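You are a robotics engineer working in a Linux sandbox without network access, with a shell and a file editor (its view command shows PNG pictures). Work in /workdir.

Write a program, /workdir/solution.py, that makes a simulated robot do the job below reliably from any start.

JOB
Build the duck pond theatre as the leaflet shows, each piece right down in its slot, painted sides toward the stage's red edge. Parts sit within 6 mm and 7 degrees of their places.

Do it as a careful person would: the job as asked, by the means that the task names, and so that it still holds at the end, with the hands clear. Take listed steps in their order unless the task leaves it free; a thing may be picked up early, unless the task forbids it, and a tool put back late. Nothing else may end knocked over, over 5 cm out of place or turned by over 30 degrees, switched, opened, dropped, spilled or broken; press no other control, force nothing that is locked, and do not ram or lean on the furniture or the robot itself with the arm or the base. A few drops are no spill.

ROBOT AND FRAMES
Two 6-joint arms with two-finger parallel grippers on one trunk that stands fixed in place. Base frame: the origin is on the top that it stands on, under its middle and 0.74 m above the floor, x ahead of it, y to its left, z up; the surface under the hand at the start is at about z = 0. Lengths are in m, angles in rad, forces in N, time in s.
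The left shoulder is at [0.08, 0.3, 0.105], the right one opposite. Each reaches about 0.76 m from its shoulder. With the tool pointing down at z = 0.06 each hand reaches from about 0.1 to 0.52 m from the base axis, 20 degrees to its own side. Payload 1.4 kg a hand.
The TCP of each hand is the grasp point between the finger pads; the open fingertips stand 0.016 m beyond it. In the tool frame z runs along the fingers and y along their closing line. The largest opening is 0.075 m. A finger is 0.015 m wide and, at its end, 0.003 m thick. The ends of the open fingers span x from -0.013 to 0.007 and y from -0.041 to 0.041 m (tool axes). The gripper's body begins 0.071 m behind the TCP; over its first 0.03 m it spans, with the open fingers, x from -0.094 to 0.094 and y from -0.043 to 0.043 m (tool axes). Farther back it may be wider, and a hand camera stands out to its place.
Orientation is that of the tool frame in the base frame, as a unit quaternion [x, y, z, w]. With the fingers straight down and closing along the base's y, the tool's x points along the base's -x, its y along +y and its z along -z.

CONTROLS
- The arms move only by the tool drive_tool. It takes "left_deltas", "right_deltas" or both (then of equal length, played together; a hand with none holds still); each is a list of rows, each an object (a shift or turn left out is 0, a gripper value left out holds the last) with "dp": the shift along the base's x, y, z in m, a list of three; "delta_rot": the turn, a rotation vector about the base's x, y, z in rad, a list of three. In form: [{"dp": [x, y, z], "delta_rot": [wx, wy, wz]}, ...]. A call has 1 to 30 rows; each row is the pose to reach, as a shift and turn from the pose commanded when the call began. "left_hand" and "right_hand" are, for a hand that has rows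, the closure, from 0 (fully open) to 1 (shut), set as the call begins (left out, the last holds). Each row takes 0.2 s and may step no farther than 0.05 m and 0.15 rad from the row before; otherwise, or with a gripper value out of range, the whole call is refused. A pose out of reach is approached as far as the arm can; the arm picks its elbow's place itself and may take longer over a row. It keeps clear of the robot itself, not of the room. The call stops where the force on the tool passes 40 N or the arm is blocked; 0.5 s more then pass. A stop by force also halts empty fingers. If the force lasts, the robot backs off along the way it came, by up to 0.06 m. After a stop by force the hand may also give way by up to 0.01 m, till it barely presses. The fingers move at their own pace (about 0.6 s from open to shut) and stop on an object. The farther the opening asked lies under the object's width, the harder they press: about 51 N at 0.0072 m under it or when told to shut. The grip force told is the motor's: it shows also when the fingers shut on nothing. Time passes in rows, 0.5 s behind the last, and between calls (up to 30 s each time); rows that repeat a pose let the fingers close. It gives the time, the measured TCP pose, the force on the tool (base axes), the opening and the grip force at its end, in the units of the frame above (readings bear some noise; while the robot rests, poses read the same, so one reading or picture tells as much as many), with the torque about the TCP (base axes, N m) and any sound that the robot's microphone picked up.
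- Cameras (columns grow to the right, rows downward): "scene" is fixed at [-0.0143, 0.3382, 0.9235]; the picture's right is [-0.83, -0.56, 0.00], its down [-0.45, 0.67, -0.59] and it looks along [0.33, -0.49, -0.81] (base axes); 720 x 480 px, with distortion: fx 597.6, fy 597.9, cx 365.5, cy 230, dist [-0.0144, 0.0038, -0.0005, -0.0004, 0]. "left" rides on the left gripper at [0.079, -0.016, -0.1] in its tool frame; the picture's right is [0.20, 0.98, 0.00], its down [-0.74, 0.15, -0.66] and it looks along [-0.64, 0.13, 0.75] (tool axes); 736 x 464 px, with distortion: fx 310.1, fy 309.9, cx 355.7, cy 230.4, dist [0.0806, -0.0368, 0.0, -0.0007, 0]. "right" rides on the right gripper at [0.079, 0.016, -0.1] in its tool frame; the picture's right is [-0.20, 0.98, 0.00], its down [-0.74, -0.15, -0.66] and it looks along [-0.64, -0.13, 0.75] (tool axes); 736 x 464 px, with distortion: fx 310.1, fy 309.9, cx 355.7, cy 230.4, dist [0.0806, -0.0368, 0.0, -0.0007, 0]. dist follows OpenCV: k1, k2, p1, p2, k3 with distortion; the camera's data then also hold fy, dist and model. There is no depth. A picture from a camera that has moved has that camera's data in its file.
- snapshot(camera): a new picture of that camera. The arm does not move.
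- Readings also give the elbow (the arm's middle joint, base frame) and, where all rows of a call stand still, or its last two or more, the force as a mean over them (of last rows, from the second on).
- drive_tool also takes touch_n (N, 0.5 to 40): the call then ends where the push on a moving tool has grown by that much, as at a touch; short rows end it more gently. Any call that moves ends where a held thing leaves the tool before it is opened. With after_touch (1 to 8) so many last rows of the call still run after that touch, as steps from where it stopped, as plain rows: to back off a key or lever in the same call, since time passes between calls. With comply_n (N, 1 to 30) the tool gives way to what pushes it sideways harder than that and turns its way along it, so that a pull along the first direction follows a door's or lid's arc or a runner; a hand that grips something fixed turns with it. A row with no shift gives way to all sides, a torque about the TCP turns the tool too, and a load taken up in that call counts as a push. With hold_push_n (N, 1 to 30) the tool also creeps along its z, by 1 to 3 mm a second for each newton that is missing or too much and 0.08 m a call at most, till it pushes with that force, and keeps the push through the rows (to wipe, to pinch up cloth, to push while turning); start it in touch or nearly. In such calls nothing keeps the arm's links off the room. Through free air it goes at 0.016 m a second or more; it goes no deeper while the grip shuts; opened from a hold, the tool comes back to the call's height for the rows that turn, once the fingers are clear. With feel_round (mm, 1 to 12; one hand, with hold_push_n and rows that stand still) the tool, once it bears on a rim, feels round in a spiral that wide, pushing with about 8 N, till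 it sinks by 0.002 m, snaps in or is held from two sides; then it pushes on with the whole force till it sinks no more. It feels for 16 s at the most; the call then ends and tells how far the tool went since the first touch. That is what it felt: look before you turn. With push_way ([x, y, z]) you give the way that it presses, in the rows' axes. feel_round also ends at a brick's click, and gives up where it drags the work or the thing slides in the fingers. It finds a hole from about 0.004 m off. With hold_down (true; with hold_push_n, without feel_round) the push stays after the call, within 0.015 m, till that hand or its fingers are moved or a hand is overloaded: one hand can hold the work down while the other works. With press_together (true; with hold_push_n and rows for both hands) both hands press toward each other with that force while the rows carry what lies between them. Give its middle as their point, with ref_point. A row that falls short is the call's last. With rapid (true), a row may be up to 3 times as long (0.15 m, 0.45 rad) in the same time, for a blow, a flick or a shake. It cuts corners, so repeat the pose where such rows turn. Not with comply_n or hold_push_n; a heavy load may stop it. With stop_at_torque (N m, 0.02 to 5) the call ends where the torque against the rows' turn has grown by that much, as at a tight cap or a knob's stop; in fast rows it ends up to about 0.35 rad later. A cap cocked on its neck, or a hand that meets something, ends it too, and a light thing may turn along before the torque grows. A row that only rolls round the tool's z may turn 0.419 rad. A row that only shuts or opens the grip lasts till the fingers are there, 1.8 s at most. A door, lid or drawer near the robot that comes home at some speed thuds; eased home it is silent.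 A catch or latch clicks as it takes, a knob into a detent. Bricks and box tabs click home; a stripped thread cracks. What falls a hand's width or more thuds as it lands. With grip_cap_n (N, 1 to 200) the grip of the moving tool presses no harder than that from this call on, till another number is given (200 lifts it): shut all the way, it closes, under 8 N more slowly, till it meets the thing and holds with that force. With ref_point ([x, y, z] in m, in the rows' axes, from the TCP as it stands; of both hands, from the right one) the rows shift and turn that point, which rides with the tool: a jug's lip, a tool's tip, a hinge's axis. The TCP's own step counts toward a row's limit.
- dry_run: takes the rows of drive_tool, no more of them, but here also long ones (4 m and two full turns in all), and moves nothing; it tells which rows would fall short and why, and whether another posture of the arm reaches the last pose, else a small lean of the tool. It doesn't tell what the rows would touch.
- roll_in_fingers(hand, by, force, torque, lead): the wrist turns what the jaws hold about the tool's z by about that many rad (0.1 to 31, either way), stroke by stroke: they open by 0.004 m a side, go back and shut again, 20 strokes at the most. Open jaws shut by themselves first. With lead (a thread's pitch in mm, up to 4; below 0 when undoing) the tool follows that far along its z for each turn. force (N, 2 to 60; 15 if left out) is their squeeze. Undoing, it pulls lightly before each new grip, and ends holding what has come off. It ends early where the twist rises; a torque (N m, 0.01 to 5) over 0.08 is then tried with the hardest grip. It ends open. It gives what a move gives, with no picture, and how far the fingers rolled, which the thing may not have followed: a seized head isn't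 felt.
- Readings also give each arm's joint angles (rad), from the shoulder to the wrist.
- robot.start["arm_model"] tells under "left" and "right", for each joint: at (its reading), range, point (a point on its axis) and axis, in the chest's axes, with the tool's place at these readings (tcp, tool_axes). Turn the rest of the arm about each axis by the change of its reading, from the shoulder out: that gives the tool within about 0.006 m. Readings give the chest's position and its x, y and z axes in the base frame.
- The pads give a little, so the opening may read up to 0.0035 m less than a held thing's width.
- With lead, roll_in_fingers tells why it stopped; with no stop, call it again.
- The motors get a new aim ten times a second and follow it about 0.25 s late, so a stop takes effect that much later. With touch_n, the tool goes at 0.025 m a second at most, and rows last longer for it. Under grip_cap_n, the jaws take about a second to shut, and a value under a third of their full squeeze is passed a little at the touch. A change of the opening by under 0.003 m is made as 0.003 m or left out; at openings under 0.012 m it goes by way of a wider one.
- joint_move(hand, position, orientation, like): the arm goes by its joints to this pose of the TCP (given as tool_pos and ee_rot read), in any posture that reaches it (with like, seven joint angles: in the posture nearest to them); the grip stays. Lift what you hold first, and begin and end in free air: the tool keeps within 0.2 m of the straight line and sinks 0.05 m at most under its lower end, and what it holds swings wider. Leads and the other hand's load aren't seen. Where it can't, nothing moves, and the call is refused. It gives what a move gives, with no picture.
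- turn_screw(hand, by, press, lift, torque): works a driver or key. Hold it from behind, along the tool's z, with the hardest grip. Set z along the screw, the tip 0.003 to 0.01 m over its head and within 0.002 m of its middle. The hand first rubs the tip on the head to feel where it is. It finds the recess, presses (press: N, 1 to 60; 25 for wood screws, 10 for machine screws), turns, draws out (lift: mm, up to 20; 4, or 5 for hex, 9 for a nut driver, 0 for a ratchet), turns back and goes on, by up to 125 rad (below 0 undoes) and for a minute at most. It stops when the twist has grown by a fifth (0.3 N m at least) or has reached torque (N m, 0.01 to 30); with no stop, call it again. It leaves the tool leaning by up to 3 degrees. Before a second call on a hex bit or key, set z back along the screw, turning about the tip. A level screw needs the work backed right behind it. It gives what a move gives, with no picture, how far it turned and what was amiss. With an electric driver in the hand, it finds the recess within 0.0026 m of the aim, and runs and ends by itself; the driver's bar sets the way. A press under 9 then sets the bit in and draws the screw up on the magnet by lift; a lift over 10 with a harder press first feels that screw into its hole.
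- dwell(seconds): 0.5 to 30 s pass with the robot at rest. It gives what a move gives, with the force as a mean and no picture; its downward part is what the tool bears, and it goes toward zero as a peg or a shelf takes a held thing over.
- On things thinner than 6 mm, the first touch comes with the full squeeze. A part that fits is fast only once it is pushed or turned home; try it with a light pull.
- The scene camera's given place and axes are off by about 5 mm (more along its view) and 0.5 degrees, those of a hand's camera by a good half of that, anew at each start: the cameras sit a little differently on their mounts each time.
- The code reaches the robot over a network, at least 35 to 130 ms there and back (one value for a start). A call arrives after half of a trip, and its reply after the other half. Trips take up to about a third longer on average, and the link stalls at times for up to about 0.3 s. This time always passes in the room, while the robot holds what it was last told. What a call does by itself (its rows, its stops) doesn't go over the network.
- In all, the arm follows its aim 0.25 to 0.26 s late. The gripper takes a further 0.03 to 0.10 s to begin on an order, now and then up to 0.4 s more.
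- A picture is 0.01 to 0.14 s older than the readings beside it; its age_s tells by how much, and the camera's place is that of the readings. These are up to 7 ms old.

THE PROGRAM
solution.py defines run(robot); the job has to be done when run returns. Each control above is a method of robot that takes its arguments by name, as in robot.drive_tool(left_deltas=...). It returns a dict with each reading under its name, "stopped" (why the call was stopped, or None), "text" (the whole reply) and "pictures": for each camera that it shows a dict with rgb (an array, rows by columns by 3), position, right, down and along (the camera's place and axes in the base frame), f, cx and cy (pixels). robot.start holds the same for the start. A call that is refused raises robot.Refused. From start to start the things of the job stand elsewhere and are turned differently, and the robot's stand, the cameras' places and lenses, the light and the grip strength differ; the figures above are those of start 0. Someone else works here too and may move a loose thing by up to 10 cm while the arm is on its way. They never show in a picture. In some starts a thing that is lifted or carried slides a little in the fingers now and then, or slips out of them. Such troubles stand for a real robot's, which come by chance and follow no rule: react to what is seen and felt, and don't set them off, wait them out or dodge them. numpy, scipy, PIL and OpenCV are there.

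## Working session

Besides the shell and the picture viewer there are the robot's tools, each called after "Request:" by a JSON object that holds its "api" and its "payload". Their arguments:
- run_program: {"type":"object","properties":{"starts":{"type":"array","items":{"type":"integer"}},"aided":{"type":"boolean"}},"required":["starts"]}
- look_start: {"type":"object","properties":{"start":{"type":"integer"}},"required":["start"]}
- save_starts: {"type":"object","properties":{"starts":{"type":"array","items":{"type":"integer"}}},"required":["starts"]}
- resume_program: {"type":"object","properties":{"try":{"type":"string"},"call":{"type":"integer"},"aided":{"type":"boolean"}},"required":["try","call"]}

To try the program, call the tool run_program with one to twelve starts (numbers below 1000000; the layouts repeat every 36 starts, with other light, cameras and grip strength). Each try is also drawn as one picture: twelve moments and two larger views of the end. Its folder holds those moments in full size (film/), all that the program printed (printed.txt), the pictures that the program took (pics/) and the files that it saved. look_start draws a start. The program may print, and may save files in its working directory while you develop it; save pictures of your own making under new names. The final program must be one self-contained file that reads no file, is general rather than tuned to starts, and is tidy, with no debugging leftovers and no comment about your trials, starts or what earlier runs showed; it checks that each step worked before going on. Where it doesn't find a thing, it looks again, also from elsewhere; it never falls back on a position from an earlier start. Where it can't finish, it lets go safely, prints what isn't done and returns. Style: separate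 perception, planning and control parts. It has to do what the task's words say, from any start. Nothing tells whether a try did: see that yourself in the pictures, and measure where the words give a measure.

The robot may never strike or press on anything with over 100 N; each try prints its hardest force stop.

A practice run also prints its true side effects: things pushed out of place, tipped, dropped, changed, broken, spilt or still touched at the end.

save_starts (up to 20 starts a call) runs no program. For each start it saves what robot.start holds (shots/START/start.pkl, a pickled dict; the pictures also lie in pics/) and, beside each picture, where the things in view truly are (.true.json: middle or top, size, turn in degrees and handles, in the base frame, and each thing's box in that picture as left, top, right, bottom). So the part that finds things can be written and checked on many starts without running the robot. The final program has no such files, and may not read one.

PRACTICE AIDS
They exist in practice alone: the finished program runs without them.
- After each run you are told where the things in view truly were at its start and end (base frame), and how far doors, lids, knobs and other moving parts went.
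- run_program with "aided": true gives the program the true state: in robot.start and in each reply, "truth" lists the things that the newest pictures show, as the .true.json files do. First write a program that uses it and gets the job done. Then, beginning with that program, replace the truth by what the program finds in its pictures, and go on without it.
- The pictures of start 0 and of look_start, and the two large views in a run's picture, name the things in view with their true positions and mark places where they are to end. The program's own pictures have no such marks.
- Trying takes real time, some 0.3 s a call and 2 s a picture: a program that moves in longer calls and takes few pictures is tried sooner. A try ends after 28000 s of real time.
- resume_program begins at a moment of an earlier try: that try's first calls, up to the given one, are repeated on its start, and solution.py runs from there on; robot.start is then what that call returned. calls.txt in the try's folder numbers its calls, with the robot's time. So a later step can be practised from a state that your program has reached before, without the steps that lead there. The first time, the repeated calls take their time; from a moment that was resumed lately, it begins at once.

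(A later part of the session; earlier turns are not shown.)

View /workdir/pics/m0.png

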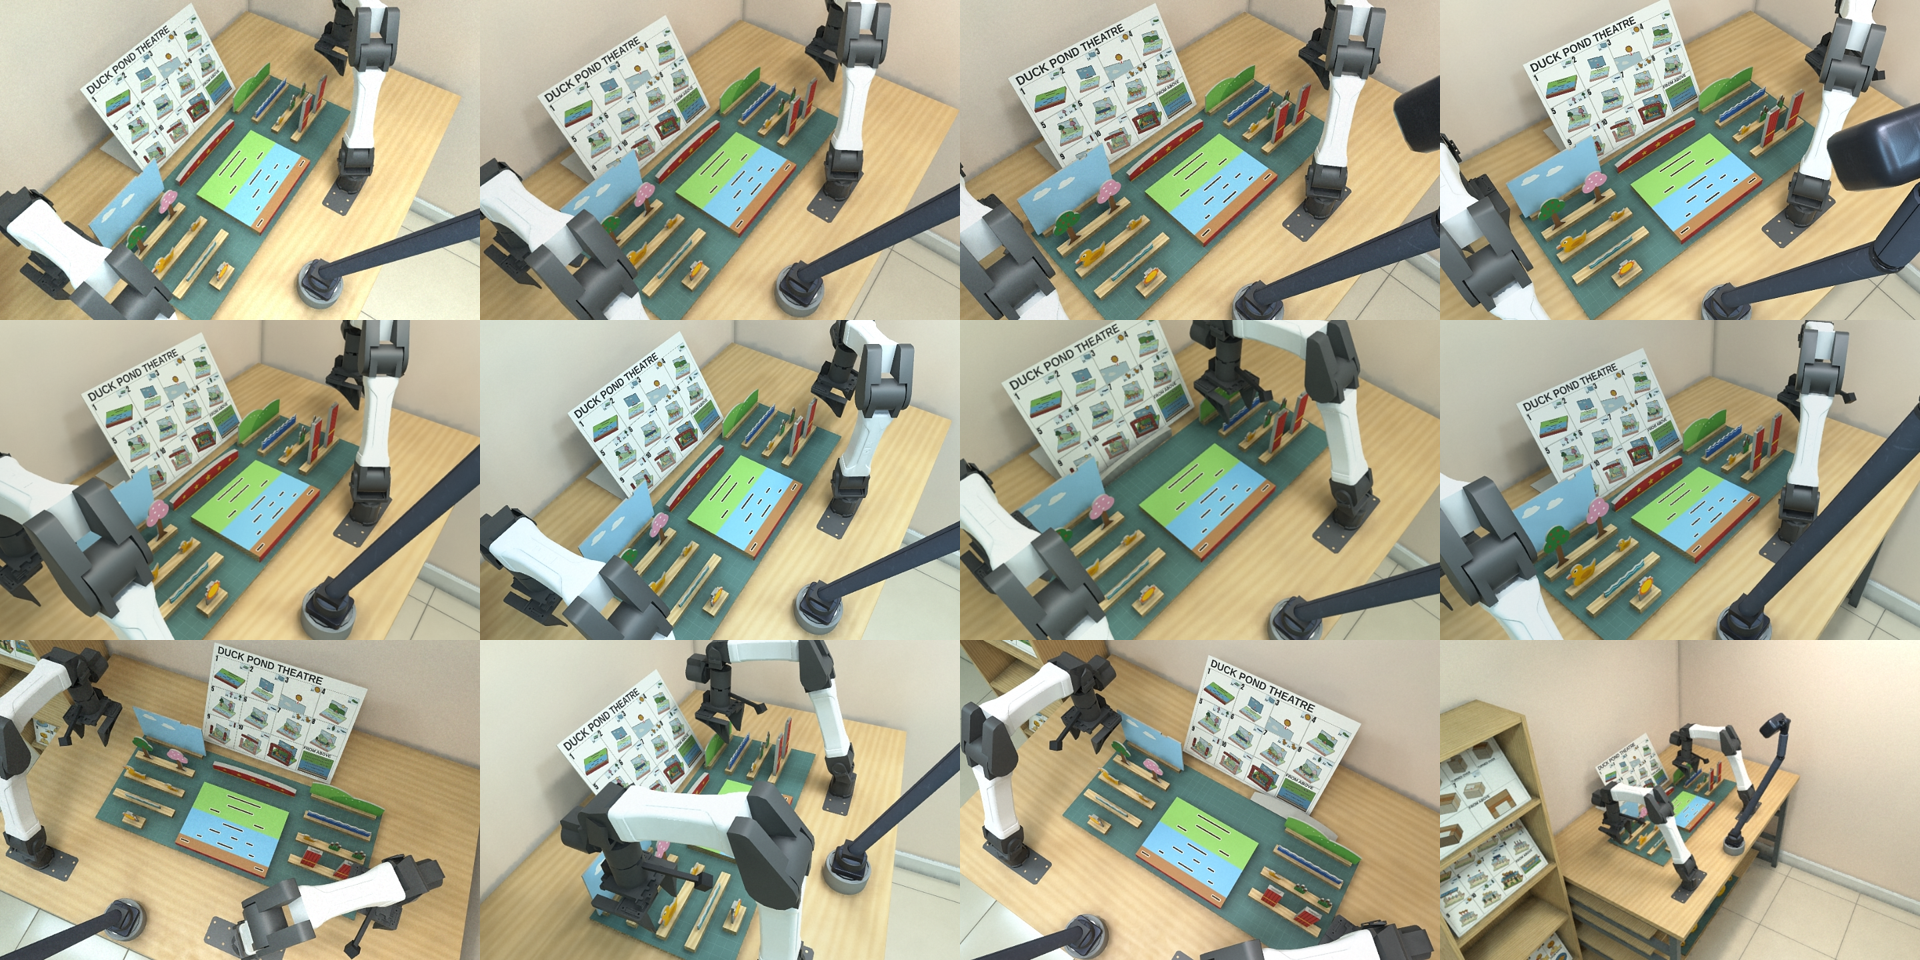

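View /workdir/pics/m12.png

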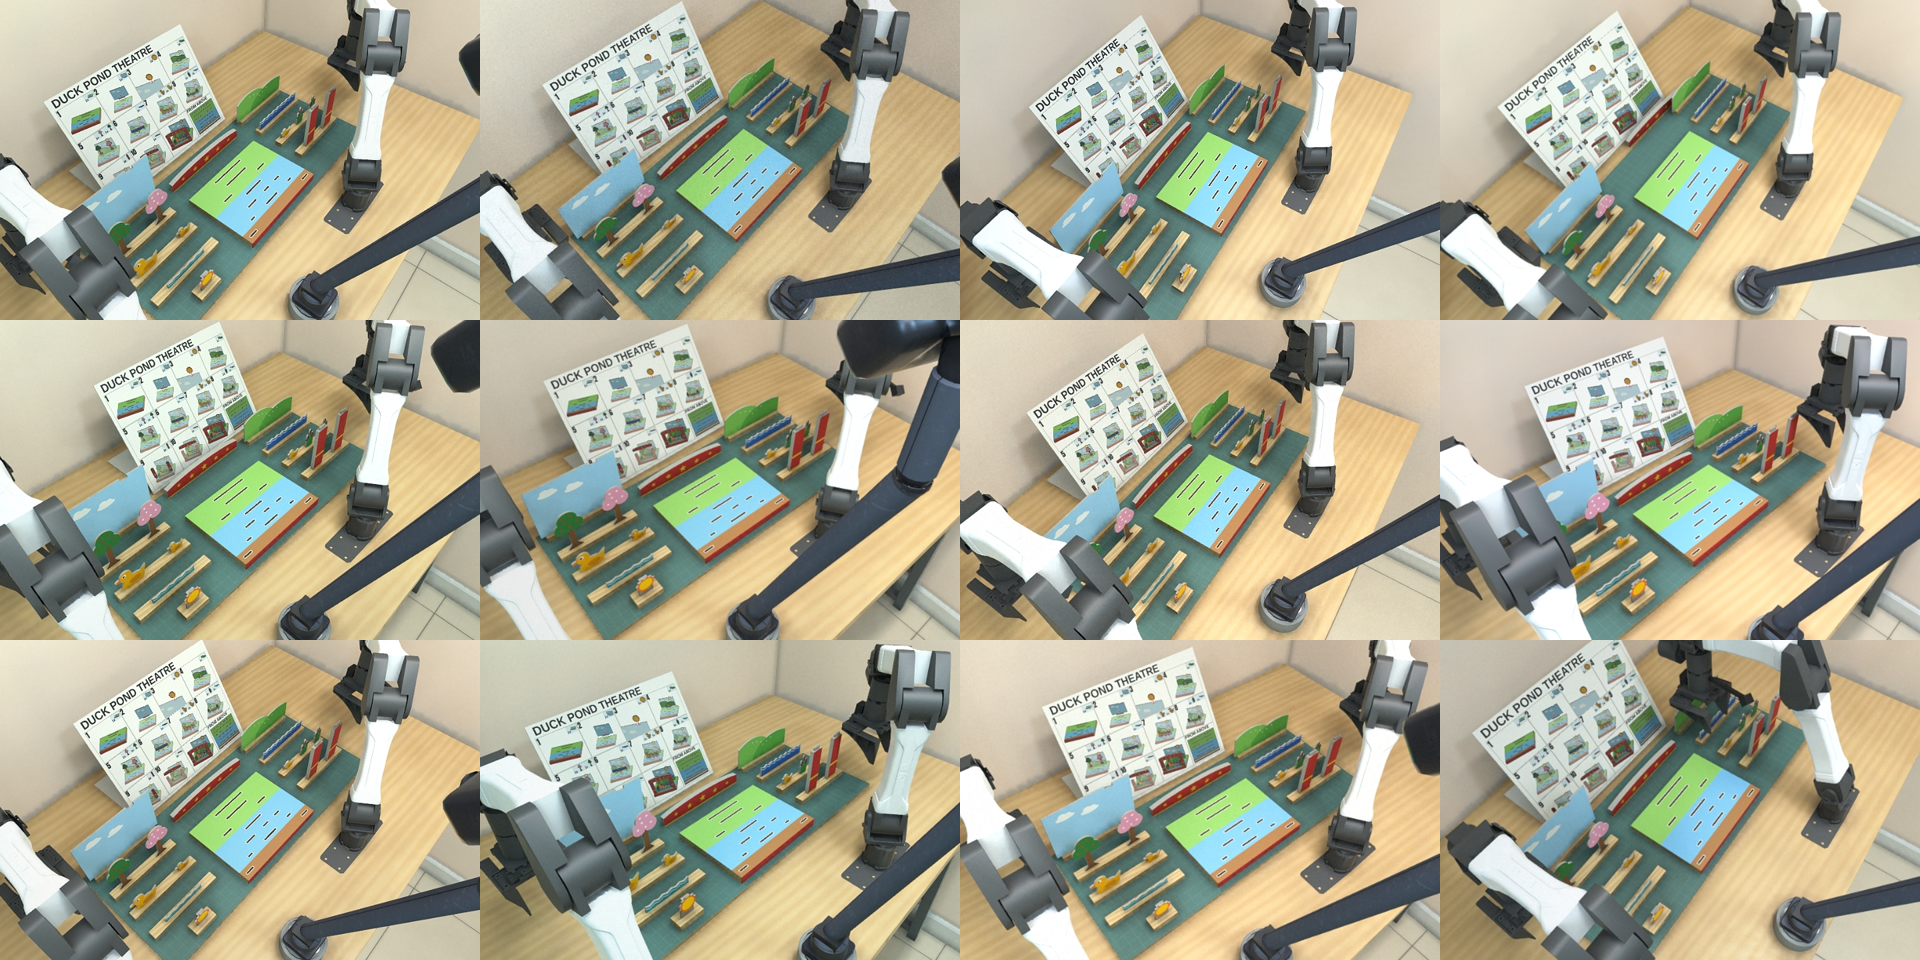

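View /workdir/pics/m24.png

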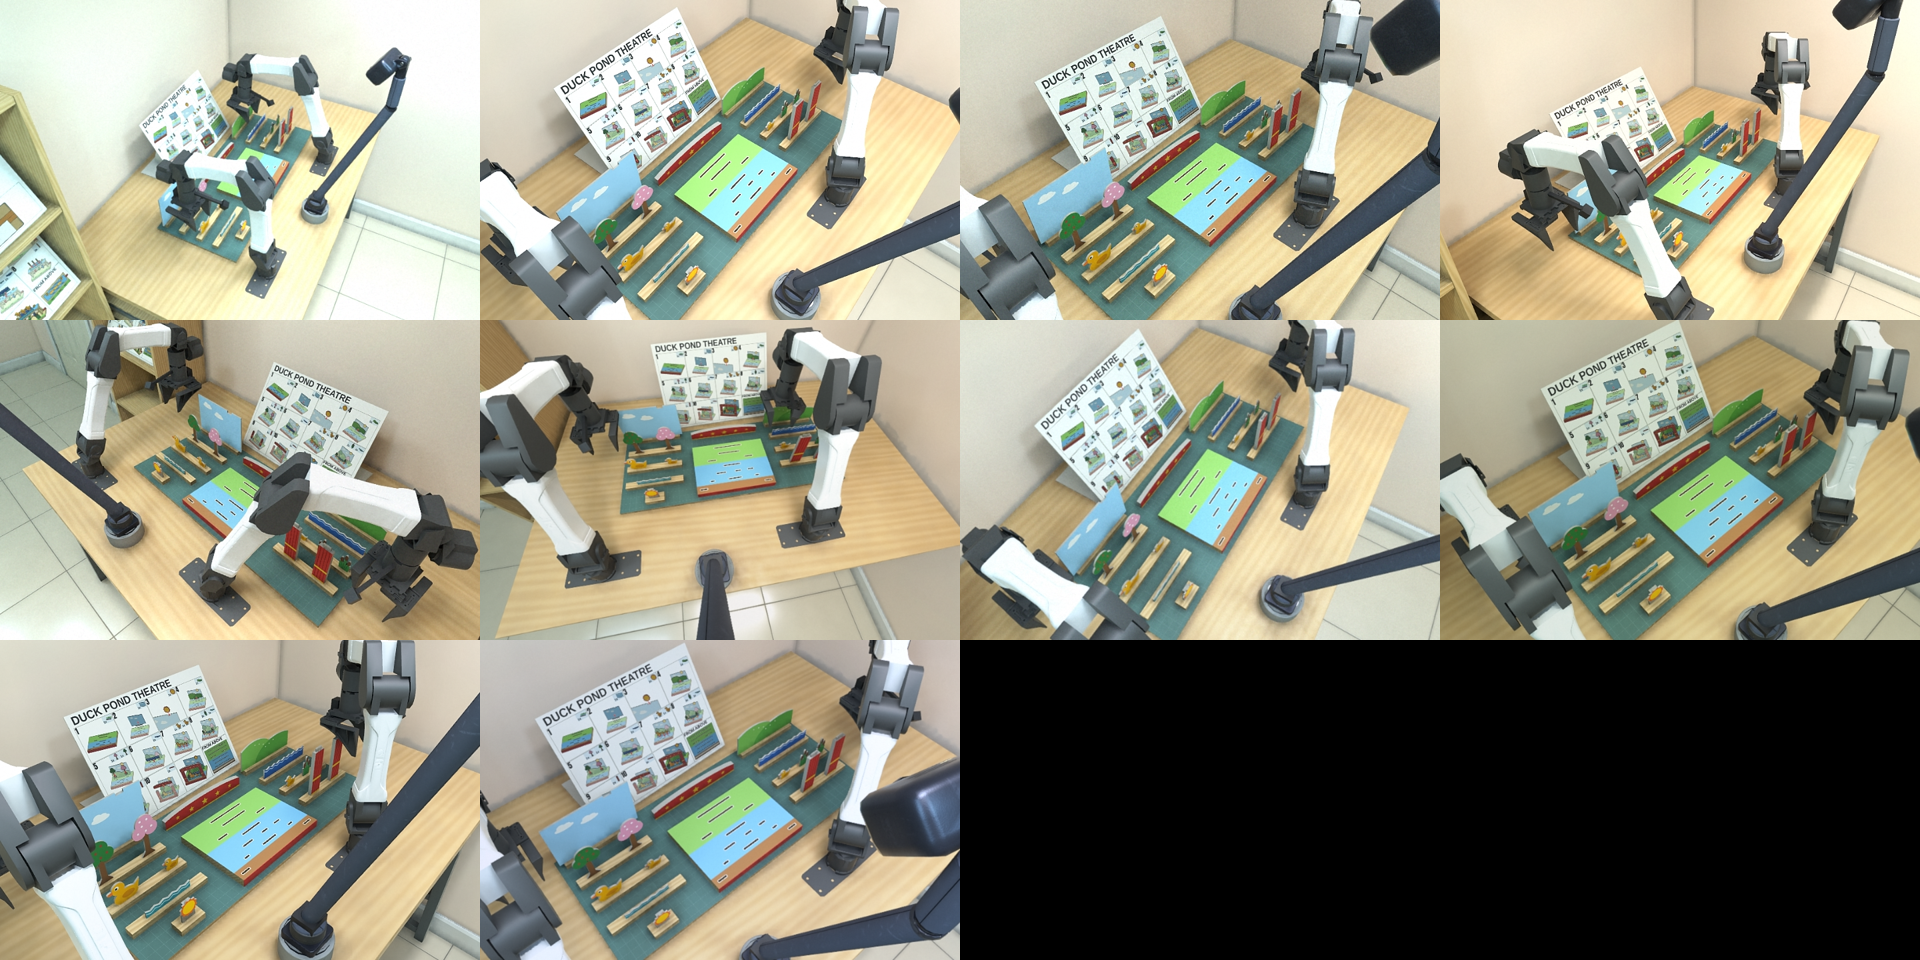

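```bash
cd /workdir; python3 -c "
import json,os,pickle
for s in range(36):
    f=f'shots/{s}/pics/000_scene.true.json'
    if not os.path.exists(f): continue
    t=json.load(open(f))['things']
    st=pickle.load(open(f'shots/{s}/start.pkl','rb'))
    p=st['pictures']['scene']
    print(s,p['position'],p['along'],p['f'],p['rgb'].shape, st['pictures']['left']['f'], st['pictures']['left']['rgb'].shape)
    for x in t:
        if x['name'][:3] in('the',) or (x['name'][:3]=='sta' and x['yaw']!=-90): print('    ',x)
"
python3 -c "
from PIL import Image
im=Image.open('/workdir/shots/8/pics/000_scene.png'); im.resize((im.width*2,im.height*2),Image.LANCZOS).save('/workdir/pics/a.png')
im=Image.open('/workdir/shots/10/pics/000_scene.png'); im.resize((im.width*2,im.height*2),Image.LANCZOS).save('/workdir/pics/b.png')
"
```

```text
0 [-0.0143  0.3382  0.9235] [ 0.3294 -0.4916 -0.8061] 597.6 (480, 720, 3) 310.1 (464, 736, 3)
1 [-0.083   0.3708  0.8709] [ 0.3921 -0.5275 -0.7537] 618.9 (480, 720, 3) 310.1 (464, 736, 3)
2 [-0.1424  0.2942  0.8856] [ 0.4502 -0.4586 -0.7662] 654.2 (480, 720, 3) 310.1 (464, 736, 3)
     {'name': 'theatre stage', 'centre': [0.277, -0.16, 0.019], 'size': [0.26, 0.197, 0.02], 'yaw': -90.0, 'tilt': 0, 'foot_top_z': [0.009, 0.029], 'box': [277, 200, 477, 371]}
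3 [-0.1715  0.2445  0.9141] [ 0.4789 -0.3971 -0.7829] 657.7 (480, 720, 3) 310.1 (464, 736, 3)
4 [-0.1371  0.4489  0.7621] [ 0.4503 -0.6099 -0.6522] 641.3 (480, 720, 3) 310.1 (464, 736, 3)
5 [-0.0131  0.3905  0.8852] [ 0.3496 -0.5313 -0.7716] 600.1 (480, 720, 3) 310.1 (464, 736, 3)
     {'name': 'theatre stage', 'centre': [0.277, -0.16, 0.019], 'size': [0.26, 0.197, 0.02], 'yaw': -90.0, 'tilt': 0, 'foot_top_z': [0.009, 0.029], 'box': [311, 203, 484, 361]}
6 [-0.0606  0.3325  0.8762] [ 0.4155 -0.4423 -0.7948] 657.7 (480, 720, 3) 310.1 (464, 736, 3)
     {'name': 'star arch', 'centre': [0.548, -0.073, 0.02], 'size': [0.256, 0.013, 0.039], 'yaw': 91.0, 'tilt': 0, 'foot_top_z': [0.0, 0.039], 'box': [210, 160, 318, 253]}
     {'name': 'theatre board', 'centre': [0.374, -0.11, 0.03], 'size': [0.76, 0.32, 0.059], 'yaw': -90.0, 'tilt': 0, 'foot_top_z': [0.0, 0.059], 'box': [132, 107, 553, 483]}
7 [-0.2103  0.4132  0.7548] [ 0.5016 -0.6059 -0.6175] 657.7 (480, 720, 3) 310.1 (464, 736, 3)
     {'name': 'theatre stage', 'centre': [0.277, -0.21, 0.019], 'size': [0.26, 0.197, 0.02], 'yaw': -90.0, 'tilt': 0, 'foot_top_z': [0.009, 0.029], 'box': [286, 220, 480, 366]}
8 [ 0.0095 -0.313   1.0339] [ 0.386   0.1556 -0.9093] 573.4 (480, 720, 3) 310.1 (464, 736, 3)
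     {'name': 'theatre stage', 'centre': [0.327, -0.16, 0.019], 'size': [0.26, 0.197, 0.02], 'yaw': -90.0, 'tilt': 0, 'foot_top_z': [0.009, 0.029], 'box': [262, 212, 434, 358]}
9 [0.0543 0.592  0.7482] [ 0.2807 -0.678  -0.6793] 560.6 (480, 720, 3) 310.1 (464, 736, 3)
     {'name': 'theatre board', 'centre': [0.324, -0.06, 0.03], 'size': [0.76, 0.32, 0.059], 'yaw': -90.0, 'tilt': 0, 'foot_top_z': [0.0, 0.059], 'box': [164, 141, 504, 483]}
10 [ 0.0718 -0.3072  1.0034] [ 0.3726  0.2344 -0.8979] 583.7 (480, 720, 3) 310.1 (464, 736, 3)
     {'name': 'star arch', 'centre': [0.554, -0.284, 0.01], 'size': [0.256, 0.013, 0.039], 'yaw': 90.0, 'tilt': 79, 'foot_top_z': [0.0, 0.02], 'box': [435, 227, 567, 303]}
     {'name': 'theatre board', 'centre': [0.374, -0.11, 0.03], 'size': [0.76, 0.32, 0.059], 'yaw': -90.0, 'tilt': 0, 'foot_top_z': [0.0, 0.059], 'box': [154, 150, 600, 464]}
11 [-0.5988  1.4119  1.4076] [ 0.4215 -0.6868 -0.5922] 657.7 (480, 720, 3) 310.1 (464, 736, 3)
     {'name': 'theatre board', 'centre': [0.374, -0.11, 0.03], 'size': [0.76, 0.32, 0.059], 'yaw': -90.0, 'tilt': 0, 'foot_top_z': [0.0, 0.059], 'box': [251, 192, 445, 341]}
     {'name': 'theatre stage', 'centre': [0.327, -0.11, 0.019], 'size': [0.26, 0.197, 0.02], 'yaw': -90.0, 'tilt': 0, 'foot_top_z': [0.009, 0.029], 'box': [347, 227, 413, 289]}
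12 [-0.1113  0.3688  0.8559] [ 0.4206 -0.5269 -0.7385] 630.7 (480, 720, 3) 310.1 (464, 736, 3)
13 [-0.0636  0.2754  0.9399] [ 0.3791 -0.4298 -0.8195] 630.2 (480, 720, 3) 310.1 (464, 736, 3)
14 [-0.0011  0.3611  0.9182] [ 0.3155 -0.5119 -0.799 ] 592.9 (480, 720, 3) 310.1 (464, 736, 3)
15 [0.0014 0.2992 0.9483] [ 0.3127 -0.4566 -0.8329] 594.1 (480, 720, 3) 310.1 (464, 736, 3)
     {'name': 'star arch', 'centre': [0.498, -0.288, 0.02], 'size': [0.256, 0.013, 0.039], 'yaw': -92.0, 'tilt': 0, 'foot_top_z': [0.0, 0.039], 'box': [278, 132, 357, 222]}
16 [-0.177   0.3575  0.8251] [ 0.4817 -0.5208 -0.7048] 657.7 (480, 720, 3) 310.1 (464, 736, 3)
     {'name': 'star arch', 'centre': [0.471, -0.176, 0.029], 'size': [0.256, 0.013, 0.039], 'yaw': -88.0, 'tilt': 0, 'foot_top_z': [0.009, 0.048], 'box': [245, 178, 355, 268]}
19 [-0.2556  0.2893  0.8126] [ 0.5575 -0.4623 -0.6896] 657.7 (480, 720, 3) 310.1 (464, 736, 3)
20 [-0.0492  0.3945  0.8631] [ 0.3618 -0.5517 -0.7515] 602.8 (480, 720, 3) 310.1 (464, 736, 3)
21 [-0.1704  0.4031  0.7611] [ 0.5433 -0.5468 -0.6371] 657.7 (480, 720, 3) 310.1 (464, 736, 3)
     {'name': 'theatre stage', 'centre': [0.327, -0.16, 0.019], 'size': [0.26, 0.197, 0.02], 'yaw': -90.0, 'tilt': 0, 'foot_top_z': [0.009, 0.029], 'box': [289, 217, 493, 371]}
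22 [-0.0753  0.2886  0.9334] [ 0.3872 -0.4426 -0.8088] 634.7 (480, 720, 3) 310.1 (464, 736, 3)
23 [-0.1789  0.4316  0.7299] [ 0.5518 -0.5734 -0.6056] 657.7 (480, 720, 3) 310.1 (464, 736, 3)
     {'name': 'theatre stage', 'centre': [0.327, -0.16, 0.019], 'size': [0.26, 0.197, 0.02], 'yaw': -90.0, 'tilt': 0, 'foot_top_z': [0.009, 0.029], 'box': [299, 217, 502, 366]}
24 [-0.1768  0.2995  0.8691] [ 0.5188 -0.4197 -0.7448] 657.7 (480, 720, 3) 310.1 (464, 736, 3)
25 [0.0393 0.3496 0.9214] [ 0.3145 -0.4459 -0.838 ] 657.7 (480, 720, 3) 310.1 (464, 736, 3)
     {'name': 'theatre board', 'centre': [0.374, -0.11, 0.03], 'size': [0.76, 0.32, 0.059], 'yaw': -90.0, 'tilt': 0, 'foot_top_z': [0.0, 0.059], 'box': [163, 83, 548, 471]}
26 [-0.2234  1.0554  1.2752] [ 0.3166 -0.6603 -0.681 ] 657.7 (480, 720, 3) 310.1 (464, 736, 3)
     {'name': 'theatre board', 'centre': [0.324, -0.06, 0.03], 'size': [0.76, 0.32, 0.059], 'yaw': -90.0, 'tilt': 0, 'foot_top_z': [0.0, 0.059], 'box': [235, 170, 468, 395]}
27 [-0.0878  0.3438  0.89  ] [ 0.3943 -0.5019 -0.7699] 623.8 (480, 720, 3) 310.1 (464, 736, 3)
28 [-0.1876  0.3568  0.8226] [ 0.4782 -0.5529 -0.6824] 657.7 (480, 720, 3) 310.1 (464, 736, 3)
     {'name': 'theatre stage', 'centre': [0.277, -0.21, 0.019], 'size': [0.26, 0.197, 0.02], 'yaw': -90.0, 'tilt': 0, 'foot_top_z': [0.009, 0.029], 'box': [280, 214, 475, 370]}
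29 [-0.2785  0.7839  0.8623] [ 0.4583 -0.7015 -0.5457] 657.7 (480, 720, 3) 310.1 (464, 736, 3)
30 [-0.198  -0.6604  0.8089] [ 0.5144  0.5113 -0.6884] 526.9 (480, 720, 3) 310.1 (464, 736, 3)
31 [-0.0897 -0.0123  0.6286] [ 0.5296 -0.0931 -0.8431] 312.9 (480, 720, 3) 310.1 (464, 736, 3)
     {'name': 'theatre board', 'centre': [0.374, -0.11, 0.03], 'size': [0.76, 0.32, 0.059], 'yaw': -90.0, 'tilt': 0, 'foot_top_z': [0.0, 0.059], 'box': [210, 146, 547, 292]}
32 [0.0241 0.3318 0.9431] [ 0.2879 -0.4863 -0.825 ] 584.1 (480, 720, 3) 310.1 (464, 736, 3)
33 [-0.14    0.3163  0.8908] [ 0.4761 -0.4401 -0.7613] 657.7 (480, 720, 3) 310.1 (464, 736, 3)
     {'name': 'theatre stage', 'centre': [0.277, -0.16, 0.019], 'size': [0.26, 0.197, 0.02], 'yaw': -90.0, 'tilt': 0, 'foot_top_z': [0.009, 0.029], 'box': [316, 203, 515, 372]}
34 [-0.2416  0.4316  0.7187] [ 0.5432 -0.5924 -0.5949] 657.7 (480, 720, 3) 310.1 (464, 736, 3)
     {'name': 'theatre stage', 'centre': [0.277, -0.16, 0.019], 'size': [0.26, 0.197, 0.02], 'yaw': -90.0, 'tilt': 0, 'foot_top_z': [0.009, 0.029], 'box': [272, 221, 476, 370]}
35 [-0.1587  0.2292  0.9149] [ 0.4689 -0.3891 -0.7929] 657.7 (480, 720, 3) 310.1 (464, 736, 3)
```

View /workdir/pics/a.png

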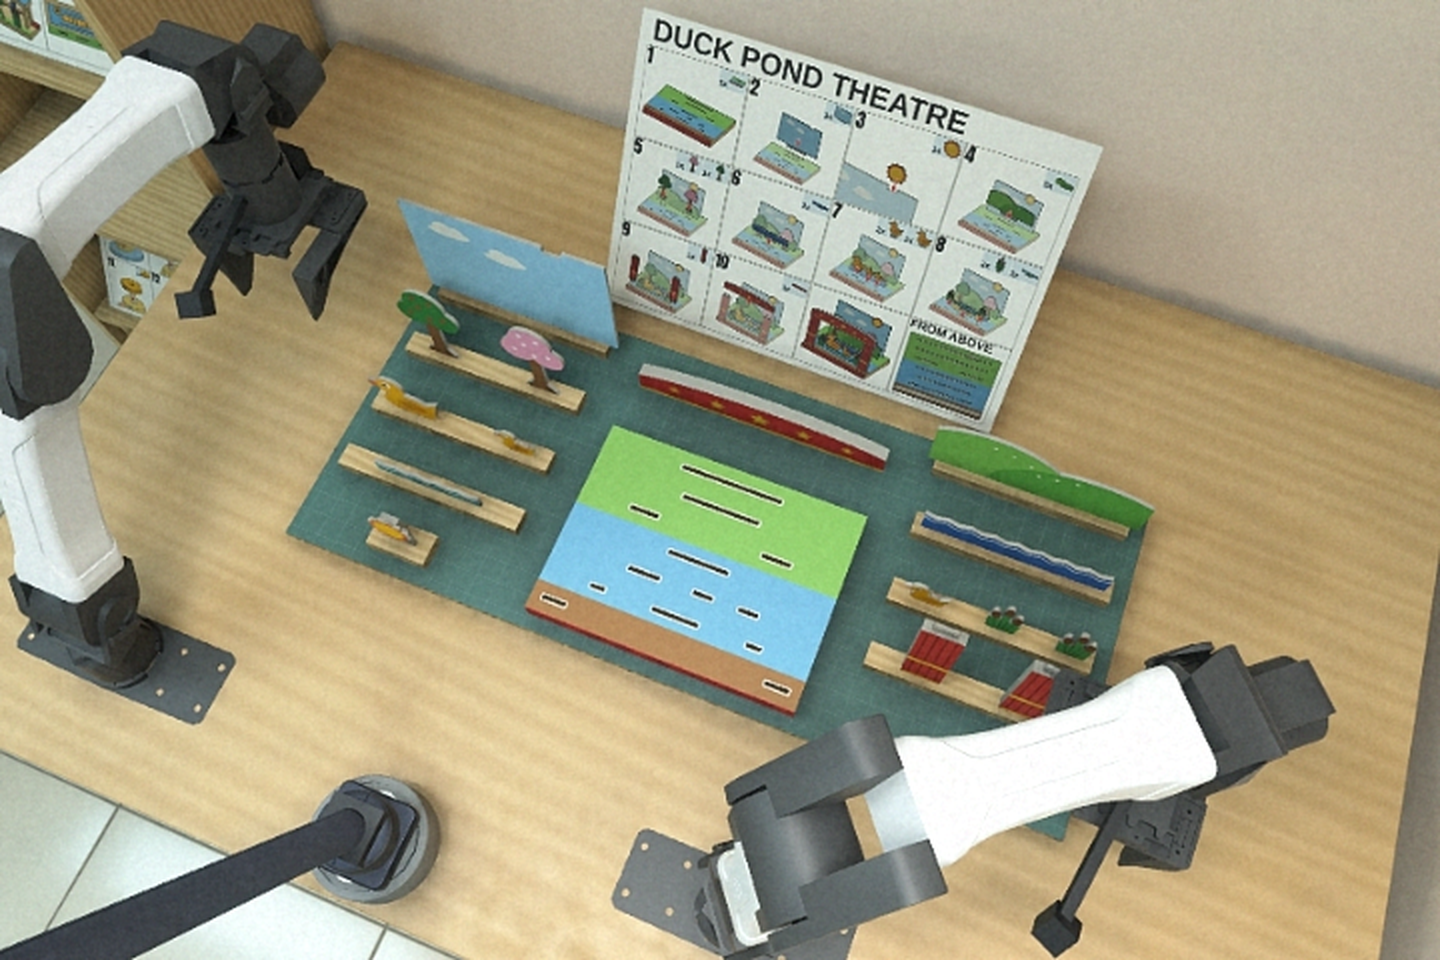

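View /workdir/pics/b.png

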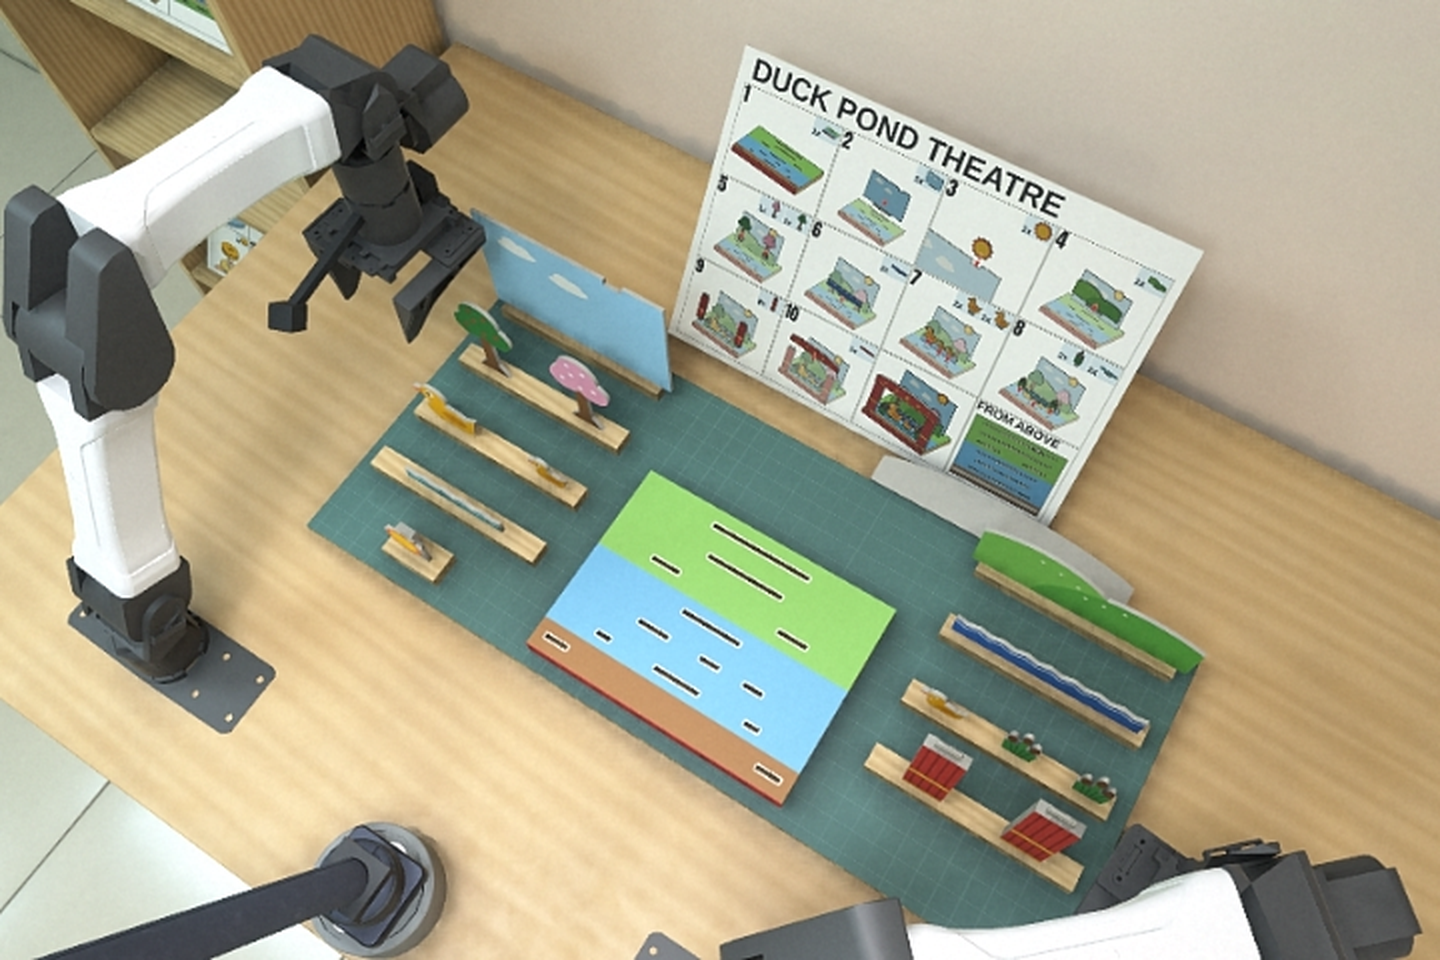

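```bash
mkdir -p /workdir/dev && cd /workdir/dev && cat > kin.py <<'EOF'
import numpy as np, pickle
from scipy.spatial.transform import Rotation as Rot
from scipy.optimize import least_squares
def rv(v): return Rot.from_rotvec(v).as_matrix()
class Kin:
    def __init__(s, m, chest=(0,0,0.105)):
        k=[0,1,3,4,5,6]
        s.at=np.array(m['at'])[k]; s.rng=np.array(m['range'])[k]
        s.pt=np.array(m['point'])[k]+chest; s.ax=np.array(m['axis'])[k]; s.ax/=np.linalg.norm(s.ax,axis=1)[:,None]
        s.tcp=np.array(m['tcp'])+chest; s.R=Rot.from_matrix(np.array(m['tool_axes']).T).as_matrix()
    def chain(s,q):
        R=np.eye(3); t=np.zeros(3); P=[];A=[]
        for i in range(6):
            P.append(R@s.pt[i]+t); A.append(R@s.ax[i])
            x,y,z=s.ax[i]; K=np.array([[0,-z,y],[z,0,-x],[-y,x,0]]); a=q[i]-s.at[i]
            r=np.eye(3)+np.sin(a)*K+(1-np.cos(a))*K@K
            t=R@(s.pt[i]-r@s.pt[i])+t; R=R@r
        return R@s.tcp+t, R@s.R, np.array(P), np.array(A)
    def fk(s,q): return s.chain(q)[:2]
    def ik(s,p,R,q0=None,margin=0.02):
        q=np.array(s.at if q0 is None else q0,float)
        lo=s.rng[:,0]+margin; hi=s.rng[:,1]-margin
        for it in range(80):
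            pp,RR,P,A=s.chain(q)
            e=np.r_[p-pp,0.3*Rot.from_matrix(R@RR.T).as_rotvec()]
            if np.linalg.norm(e)<1e-5: break
            J=np.vstack([np.cross(A,pp-P).T,0.3*A.T])
            dq=np.linalg.solve(J.T@J+1e-4*np.eye(6),J.T@e)
            dq*=min(1,0.3/np.abs(dq).max())
            q=np.clip(q+dq,lo,hi)
        return q,np.linalg.norm(e)
def load(n=0):
    st=pickle.load(open(f'/workdir/shots/{n}/start.pkl','rb'))
    return {h:Kin(st['arm_model'][h]) for h in('left','right')}
def toolR(camside,tilt):
    """closing along x; camside=+1: camera on +y side. tilt>0: fingers point toward +y"""
    z=np.array([0,0,-1.]); x=np.array([0,camside,0.]); y=np.cross(z,x)
    return rv([tilt,0,0])@np.c_[x,y,z]
EOF
cat > reach.py <<'EOF'
from kin import *
K=load()
P={ 'sky':((459,107,150),(357,-160,150)),
'sun':((196,107,65),(357,-200,190)),
'hill':((459,-427,85),(335,-160,90)),
'apple':((389,162,120),(305,-90,125)),
'cherry':((389,52,120),(305,-230,125)),
'longw':((389,-427,45),(280,-160,50)),
'mother':((319,161,60),(255,-115,65)),
'duck1':((319,46,45),(255,-180,50)),
'duck2':((319,-364,45),(255,-225,50)),
'short':((254,107,35),(222,-160,40)),
'reed1':((319,-435,70),(222,-80,75)),
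'reed2':((319,-500,70),(222,-240,75)),
'pil1':((254,-382,145),(192,-50,150)),
'pil2':((254,-472,145),(192,-270,150)),
'arch':((439,-160,35),(192,-160,185)),
}
for off in [(0,0),(0,-50),(50,0),(50,50),(0,100)]:
  print('OFF',off)
  for n,(a,b) in P.items():
    out=[]
    for h in K:
      for cs in (1,-1):
        ok=[]
        for t in range(-90,91,10):
            good=True
            for p in (a,b):
                for dz in (0,50):
                    pp=(np.array(p)+[off[0],off[1],dz])/1000
                    q0=K[h].at.copy(); 
                    az=np.arctan2(pp[1]-(0.3 if h=='left' else -0.3),pp[0]-0.06)
                    q0[0]=az*(-1 if h=='left' else 1); 
                    best=9
                    for r in (1.2,-1.2):
                        q0[5]=r
                        q,e=K[h].ik(pp,toolR(cs,np.radians(t)),q0)
                        best=min(best,e)
                        if best<1e-3: break
                    if best>1e-3: good=False;break
                if not good:break
            if good: ok.append(t)
        out.append(f'{h[0]}{cs:+d}:'+(f'[{min(ok)},{max(ok)}]' if ok else '-'))
    print('  %-7s'%n,'  '.join('%-14s'%o for o in out))
EOF
time python3 reach.py
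```

```text
OFF (0, 0)
  sky     l+1:[-90,-50]   l-1:-           r+1:-           r-1:[60,70]   
  sun     l+1:[-80,-60]   l-1:-           r+1:-           r-1:-         
  hill    l+1:-           l-1:-           r+1:[-10,-10]   r-1:[-10,0]   
  apple   l+1:[-80,-30]   l-1:-           r+1:-           r-1:[50,90]   
  cherry  l+1:[-90,-50]   l-1:-           r+1:-           r-1:[30,40]   
  longw   l+1:-           l-1:-           r+1:[0,20]      r-1:[-30,20]  
  mother  l+1:[-80,-10]   l-1:-           r+1:-           r-1:[30,80]   
  duck1   l+1:[-80,-20]   l-1:-           r+1:-           r-1:[10,70]   
  duck2   l+1:[-90,-70]   l-1:-           r+1:[-20,40]    r-1:[-40,30]  
  short   l+1:[-80,-20]   l-1:-           r+1:-           r-1:[10,70]   
  reed1   l+1:-           l-1:-           r+1:-           r-1:[-10,10]  
  reed2   l+1:-           l-1:-           r+1:[-10,10]    r-1:[-20,-10] 
  pil1    l+1:[-90,-80]   l-1:-           r+1:-           r-1:-         
  pil2    l+1:-           l-1:-           r+1:-           r-1:-         
  arch    l+1:[-90,-50]   l-1:-           r+1:-           r-1:[30,60]   
OFF (0, -50)
  sky     l+1:[-90,-60]   l-1:-           r+1:-           r-1:-         
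  sun     l+1:[-80,-70]   l-1:-           r+1:-           r-1:-         
  hill    l+1:-           l-1:-           r+1:-           r-1:[-20,-10] 
  apple   l+1:[-90,-30]   l-1:-           r+1:-           r-1:[40,80]   
  cherry  l+1:[-90,-60]   l-1:-           r+1:-           r-1:-         
  longw   l+1:-           l-1:-           r+1:[-10,10]    r-1:[-30,10]  
  mother  l+1:[-80,-20]   l-1:-           r+1:-           r-1:[20,70]   
  duck1   l+1:[-80,-40]   l-1:-           r+1:-           r-1:[0,50]    
  duck2   l+1:[-90,-90]   l-1:-           r+1:[-30,30]    r-1:[-50,10]  
  short   l+1:[-80,-30]   l-1:-           r+1:-           r-1:[0,60]    
  reed1   l+1:-           l-1:-           r+1:-           r-1:[-10,-10] 
  reed2   l+1:-           l-1:-           r+1:[-20,0]     r-1:-         
  pil1    l+1:-           l-1:-           r+1:-           r-1:-         
  pil2    l+1:-           l-1:-           r+1:-           r-1:-         
  arch    l+1:[-90,-60]   l-1:-           r+1:-           r-1:-         
OFF (50, 0)
  sky     l+1:[-90,-60]   l-1:-           r+1:-           r-1:[70,70]   
  sun     l+1:[-80,-70]   l-1:-           r+1:-           r-1:-         
  hill    l+1:-           l-1:-           r+1:-           r-1:-         
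  apple   l+1:[-80,-30]   l-1:-           r+1:-           r-1:[60,90]   
  cherry  l+1:[-90,-60]   l-1:-           r+1:-           r-1:[40,40]   
  longw   l+1:-           l-1:-           r+1:[-10,10]    r-1:[-20,20]  
  mother  l+1:[-80,-20]   l-1:-           r+1:-           r-1:[40,80]   
  duck1   l+1:[-90,-30]   l-1:-           r+1:-           r-1:[10,70]   
  duck2   l+1:[-90,-80]   l-1:-           r+1:[-20,40]    r-1:[-40,30]  
  short   l+1:[-80,-20]   l-1:-           r+1:-           r-1:[10,80]   
  reed1   l+1:-           l-1:-           r+1:-           r-1:[-10,10]  
  reed2   l+1:-           l-1:-           r+1:[-20,0]     r-1:[-30,0]   
  pil1    l+1:[-90,-90]   l-1:-           r+1:-           r-1:-         
  pil2    l+1:-           l-1:-           r+1:-           r-1:-         
  arch    l+1:[-90,-60]   l-1:-           r+1:-           r-1:[40,60]   
OFF (50, 50)
  sky     l+1:-           l-1:-           r+1:-           r-1:[80,90]   
  sun     l+1:[-80,-60]   l-1:-           r+1:-           r-1:[60,70]   
  hill    l+1:-           l-1:-           r+1:-           r-1:-         
  apple   l+1:[-40,-40]   l-1:-           r+1:-           r-1:[70,90]   
  cherry  l+1:[-90,-50]   l-1:-           r+1:-           r-1:[50,70]   
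  longw   l+1:-           l-1:-           r+1:[10,20]     r-1:[-10,20]  
  mother  l+1:[-70,-10]   l-1:-           r+1:-           r-1:[50,80]   
  duck1   l+1:[-90,-20]   l-1:-           r+1:-           r-1:[20,80]   
  duck2   l+1:[-90,-70]   l-1:-           r+1:[-10,50]    r-1:[-30,40]  
  short   l+1:[-80,-10]   l-1:-           r+1:-           r-1:[20,80]   
  reed1   l+1:[-90,-90]   l-1:-           r+1:-           r-1:[0,20]    
  reed2   l+1:-           l-1:-           r+1:[-10,10]    r-1:[-20,10]  
  pil1    l+1:[-90,-70]   l-1:-           r+1:-           r-1:-         
  pil2    l+1:-           l-1:-           r+1:-           r-1:-         
  arch    l+1:[-90,-50]   l-1:-           r+1:[30,70]     r-1:[30,90]   
OFF (0, 100)
  sky     l+1:-           l-1:-           r+1:-           r-1:[70,90]   
  sun     l+1:[-60,-50]   l-1:-           r+1:-           r-1:[40,90]   
  hill    l+1:-           l-1:-           r+1:-           r-1:[0,0]     
  apple   l+1:-           l-1:-           r+1:-           r-1:[70,90]   
  cherry  l+1:[-80,-30]   l-1:-           r+1:-           r-1:[50,80]   
  longw   l+1:[-80,-70]   l-1:-           r+1:-           r-1:[-10,40]  
  mother  l+1:[-50,0]     l-1:-           r+1:-           r-1:[50,80]   
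  duck1   l+1:[-80,-10]   l-1:-           r+1:-           r-1:[20,80]   
  duck2   l+1:[-90,-50]   l-1:-           r+1:[20,70]     r-1:[-20,50]  
  short   l+1:[-60,0]     l-1:-           r+1:-           r-1:[30,80]   
  reed1   l+1:[-80,-70]   l-1:-           r+1:-           r-1:[0,30]    
  reed2   l+1:[-90,-90]   l-1:-           r+1:[20,20]     r-1:[-10,20]  
  pil1    l+1:[-90,-60]   l-1:-           r+1:-           r-1:-         
  pil2    l+1:[-90,-80]   l-1:-           r+1:-           r-1:-         
  arch    l+1:[-90,-30]   l-1:-           r+1:-           r-1:[20,90]   
real	2m34.154s
user	2m34.054s
sys	0m0.079s
```

```bash
cd /workdir/dev && cat > geo.py <<'EOF'
from kin import *
K=load(0)
for h,k in K.items():
    q=np.array([0,0,np.pi/2,0,np.pi/2,0.])
    p,R,P,A=k.chain(q)
    print(h); print(np.round(p,4)); print(np.round(R,4)); print(np.round(P,4)); print(np.round(A,4))
import pickle
for n in (0,1,5,9):
  st=pickle.load(open(f'/workdir/shots/{n}/start.pkl','rb'))
  for h in K:
    q=np.array(st[h+'_joint angles'])[[0,1,3,4,5,6]]
    p,R=K[h].fk(q); print(n,h,np.round(p-st[h+'_tool_pos'],4))
    pic=st['pictures'][h]; Rt=Rot.from_quat(st[h+'_ee_rot']).as_matrix()
    print('   ',np.round(Rt.T@(pic['position']-st[h+'_tool_pos']),4),np.round(Rt.T@pic['right'],3),np.round(Rt.T@pic['along'],3), pic['cx'],pic['cy'],pic['dist'])
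EOF
python3 geo.py
cat > /workdir/solution.py <<'EOF'
import numpy as np, pickle, time, os
from scipy.spatial.transform import Rotation as Rot
def rv(v): return Rot.from_rotvec(v).as_matrix()
DOWN=np.diag([-1.,1,-1])
def run(robot):
    print(os.getcwd(), os.listdir('.'), os.path.exists('/workdir/dev/kin.py'), os.cpu_count())
    print([a for a in dir(robot) if not a.startswith('__')])
    log=[]
    st={'r':robot.start}
    def go(h,p,R,grip=None):
        r=st['r']; p0=np.array(r[h+'_tool_pos']); R0=Rot.from_quat(r[h+'_ee_rot']).as_matrix()
        dp=np.array(p)-p0; w=Rot.from_matrix(R@R0.T).as_rotvec()
        n=int(max(2,np.ceil(np.linalg.norm(dp)/0.03),np.ceil(np.linalg.norm(w)/0.12)))
        rows=[{'dp':list(dp*(i+1)/n),'delta_rot':list(w*(i+1)/n)} for i in range(n)]
        kw={h+'_deltas':rows}
        if grip is not None: kw[h+'_hand']=grip
        t=time.time()
        r=robot.drive_tool(**kw); st['r']=r
        print('go',h,p,'->',r[h+'_tool_pos'],r['stopped'],list(r.get('pictures',{})),time.time()-t)
        log.append(r)
        return r
    def snap(c):
        t=time.time(); r=robot.snapshot(camera=c); log.append(r); print('snap',c,time.time()-t,list(r)); return r
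    r=go('right',[0.23,-0.61,0.26],rv([0,-0.5,0])@DOWN); print(r['text'])
    r=go('right',[0.33,-0.3,0.30],rv([0,-0.7,0])@DOWN)
    r=snap('right'); print(r['text'])
    for y,z in [(-0.25,0.30),(-0.08,0.30),(-0.08,0.2),(-0.25,0.2)]:
        go('right',[0.44,y,z],rv([0,-0.7,0])@DOWN); snap('right')
    go('right',[0.42,-0.26,0.12],rv([0,-0.4,0])@DOWN); snap('right')
    go('right',[0.42,-0.14,0.12],rv([0,-0.4,0])@DOWN); snap('right')
    go('right',[0.28,-0.16,0.12],DOWN); snap('right'); snap('scene')
    go('right',[0.28,-0.16,0.07],DOWN); snap('right')
    go('right',[0.28,-0.16,0.07],DOWN,1.0); snap('right')
    pickle.dump(log,open('log.pkl','wb'))
EOF
```

```text
left
[0.5652 0.3    0.3851]
[[-0.e+00  0.e+00  1.e+00]
 [-1.e-04  1.e+00 -0.e+00]
 [-1.e+00 -1.e-04 -0.e+00]]
[[0.06   0.3    0.0641]
 [0.08   0.3    0.105 ]
 [0.0799 0.3    0.3691]
 [0.3249 0.3    0.4291]
 [0.399  0.3001 0.4686]
 [0.4342 0.3    0.4291]]
[[ 0.  0. -1.]
 [ 0.  1.  0.]
 [ 0.  1. -0.]
 [ 0.  1. -0.]
 [ 0. -0.  1.]
 [-1.  0.  0.]]
right
[ 0.5652 -0.3001  0.385 ]
[[ 0.e+00  1.e-04  1.e+00]
 [ 0.e+00  1.e+00 -1.e-04]
 [-1.e+00  0.e+00  0.e+00]]
[[ 0.06   -0.3     0.0641]
 [ 0.0801 -0.3     0.105 ]
 [ 0.08   -0.3     0.369 ]
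 [ 0.325  -0.3     0.429 ]
 [ 0.399  -0.3     0.4685]
 [ 0.4343 -0.3001  0.429 ]]
[[ 0.  0.  1.]
 [ 0.  1.  0.]
 [ 0.  1.  0.]
 [ 0.  1.  0.]
 [ 0. -0. -1.]
 [ 1. -0.  0.]]
0 left [-0.0002  0.0003 -0.    ]
    [ 0.0787 -0.0168 -0.1   ] [ 0.203  0.979 -0.   ] [-0.643  0.133  0.755] 355.7 230.4 [ 0.0806 -0.0368  0.     -0.0007  0.    ]
0 right [0.0005 0.0002 0.0002]
    [ 0.0783  0.0173 -0.0994] [-0.203  0.979 -0.   ] [-0.643 -0.133  0.754] 355.7 230.4 [ 0.0806 -0.0368  0.     -0.0007  0.    ]
1 left [-0.  0. -0.]
    [ 0.0785 -0.0165 -0.1   ] [0.204 0.979 0.001] [-0.644  0.134  0.753] 355.7 230.4 [ 0.0806 -0.0368  0.     -0.0007  0.    ]
1 right [-0.0004  0.0001 -0.0003]
    [ 0.0791  0.0164 -0.0997] [-0.201  0.98  -0.002] [-0.644 -0.131  0.754] 355.7 230.4 [ 0.0806 -0.0368  0.     -0.0007  0.    ]
5 left [ 0.0001  0.     -0.    ]
    [ 0.0791 -0.0161 -0.1001] [ 0.203  0.979 -0.001] [-0.643  0.134  0.754] 355.7 230.4 [ 0.0806 -0.0368  0.     -0.0007  0.    ]
5 right [-0.0003  0.0001 -0.0005]
    [ 0.0783  0.0159 -0.0994] [-0.201  0.98  -0.002] [-0.645 -0.131  0.753] 355.7 230.4 [ 0.0806 -0.0368  0.     -0.0007  0.    ]
9 left [0.     0.0001 0.0002]
    [ 0.0788 -0.0164 -0.1001] [0.202 0.979 0.001] [-0.642  0.132  0.755] 355.7 230.4 [ 0.0806 -0.0368  0.     -0.0007  0.    ]
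9 right [0.     0.0001 0.0002]
    [ 0.0782  0.0168 -0.0998] [-0.203  0.979 -0.   ] [-0.643 -0.133  0.754] 355.7 230.4 [ 0.0806 -0.0368  0.     -0.0007  0.    ]
```

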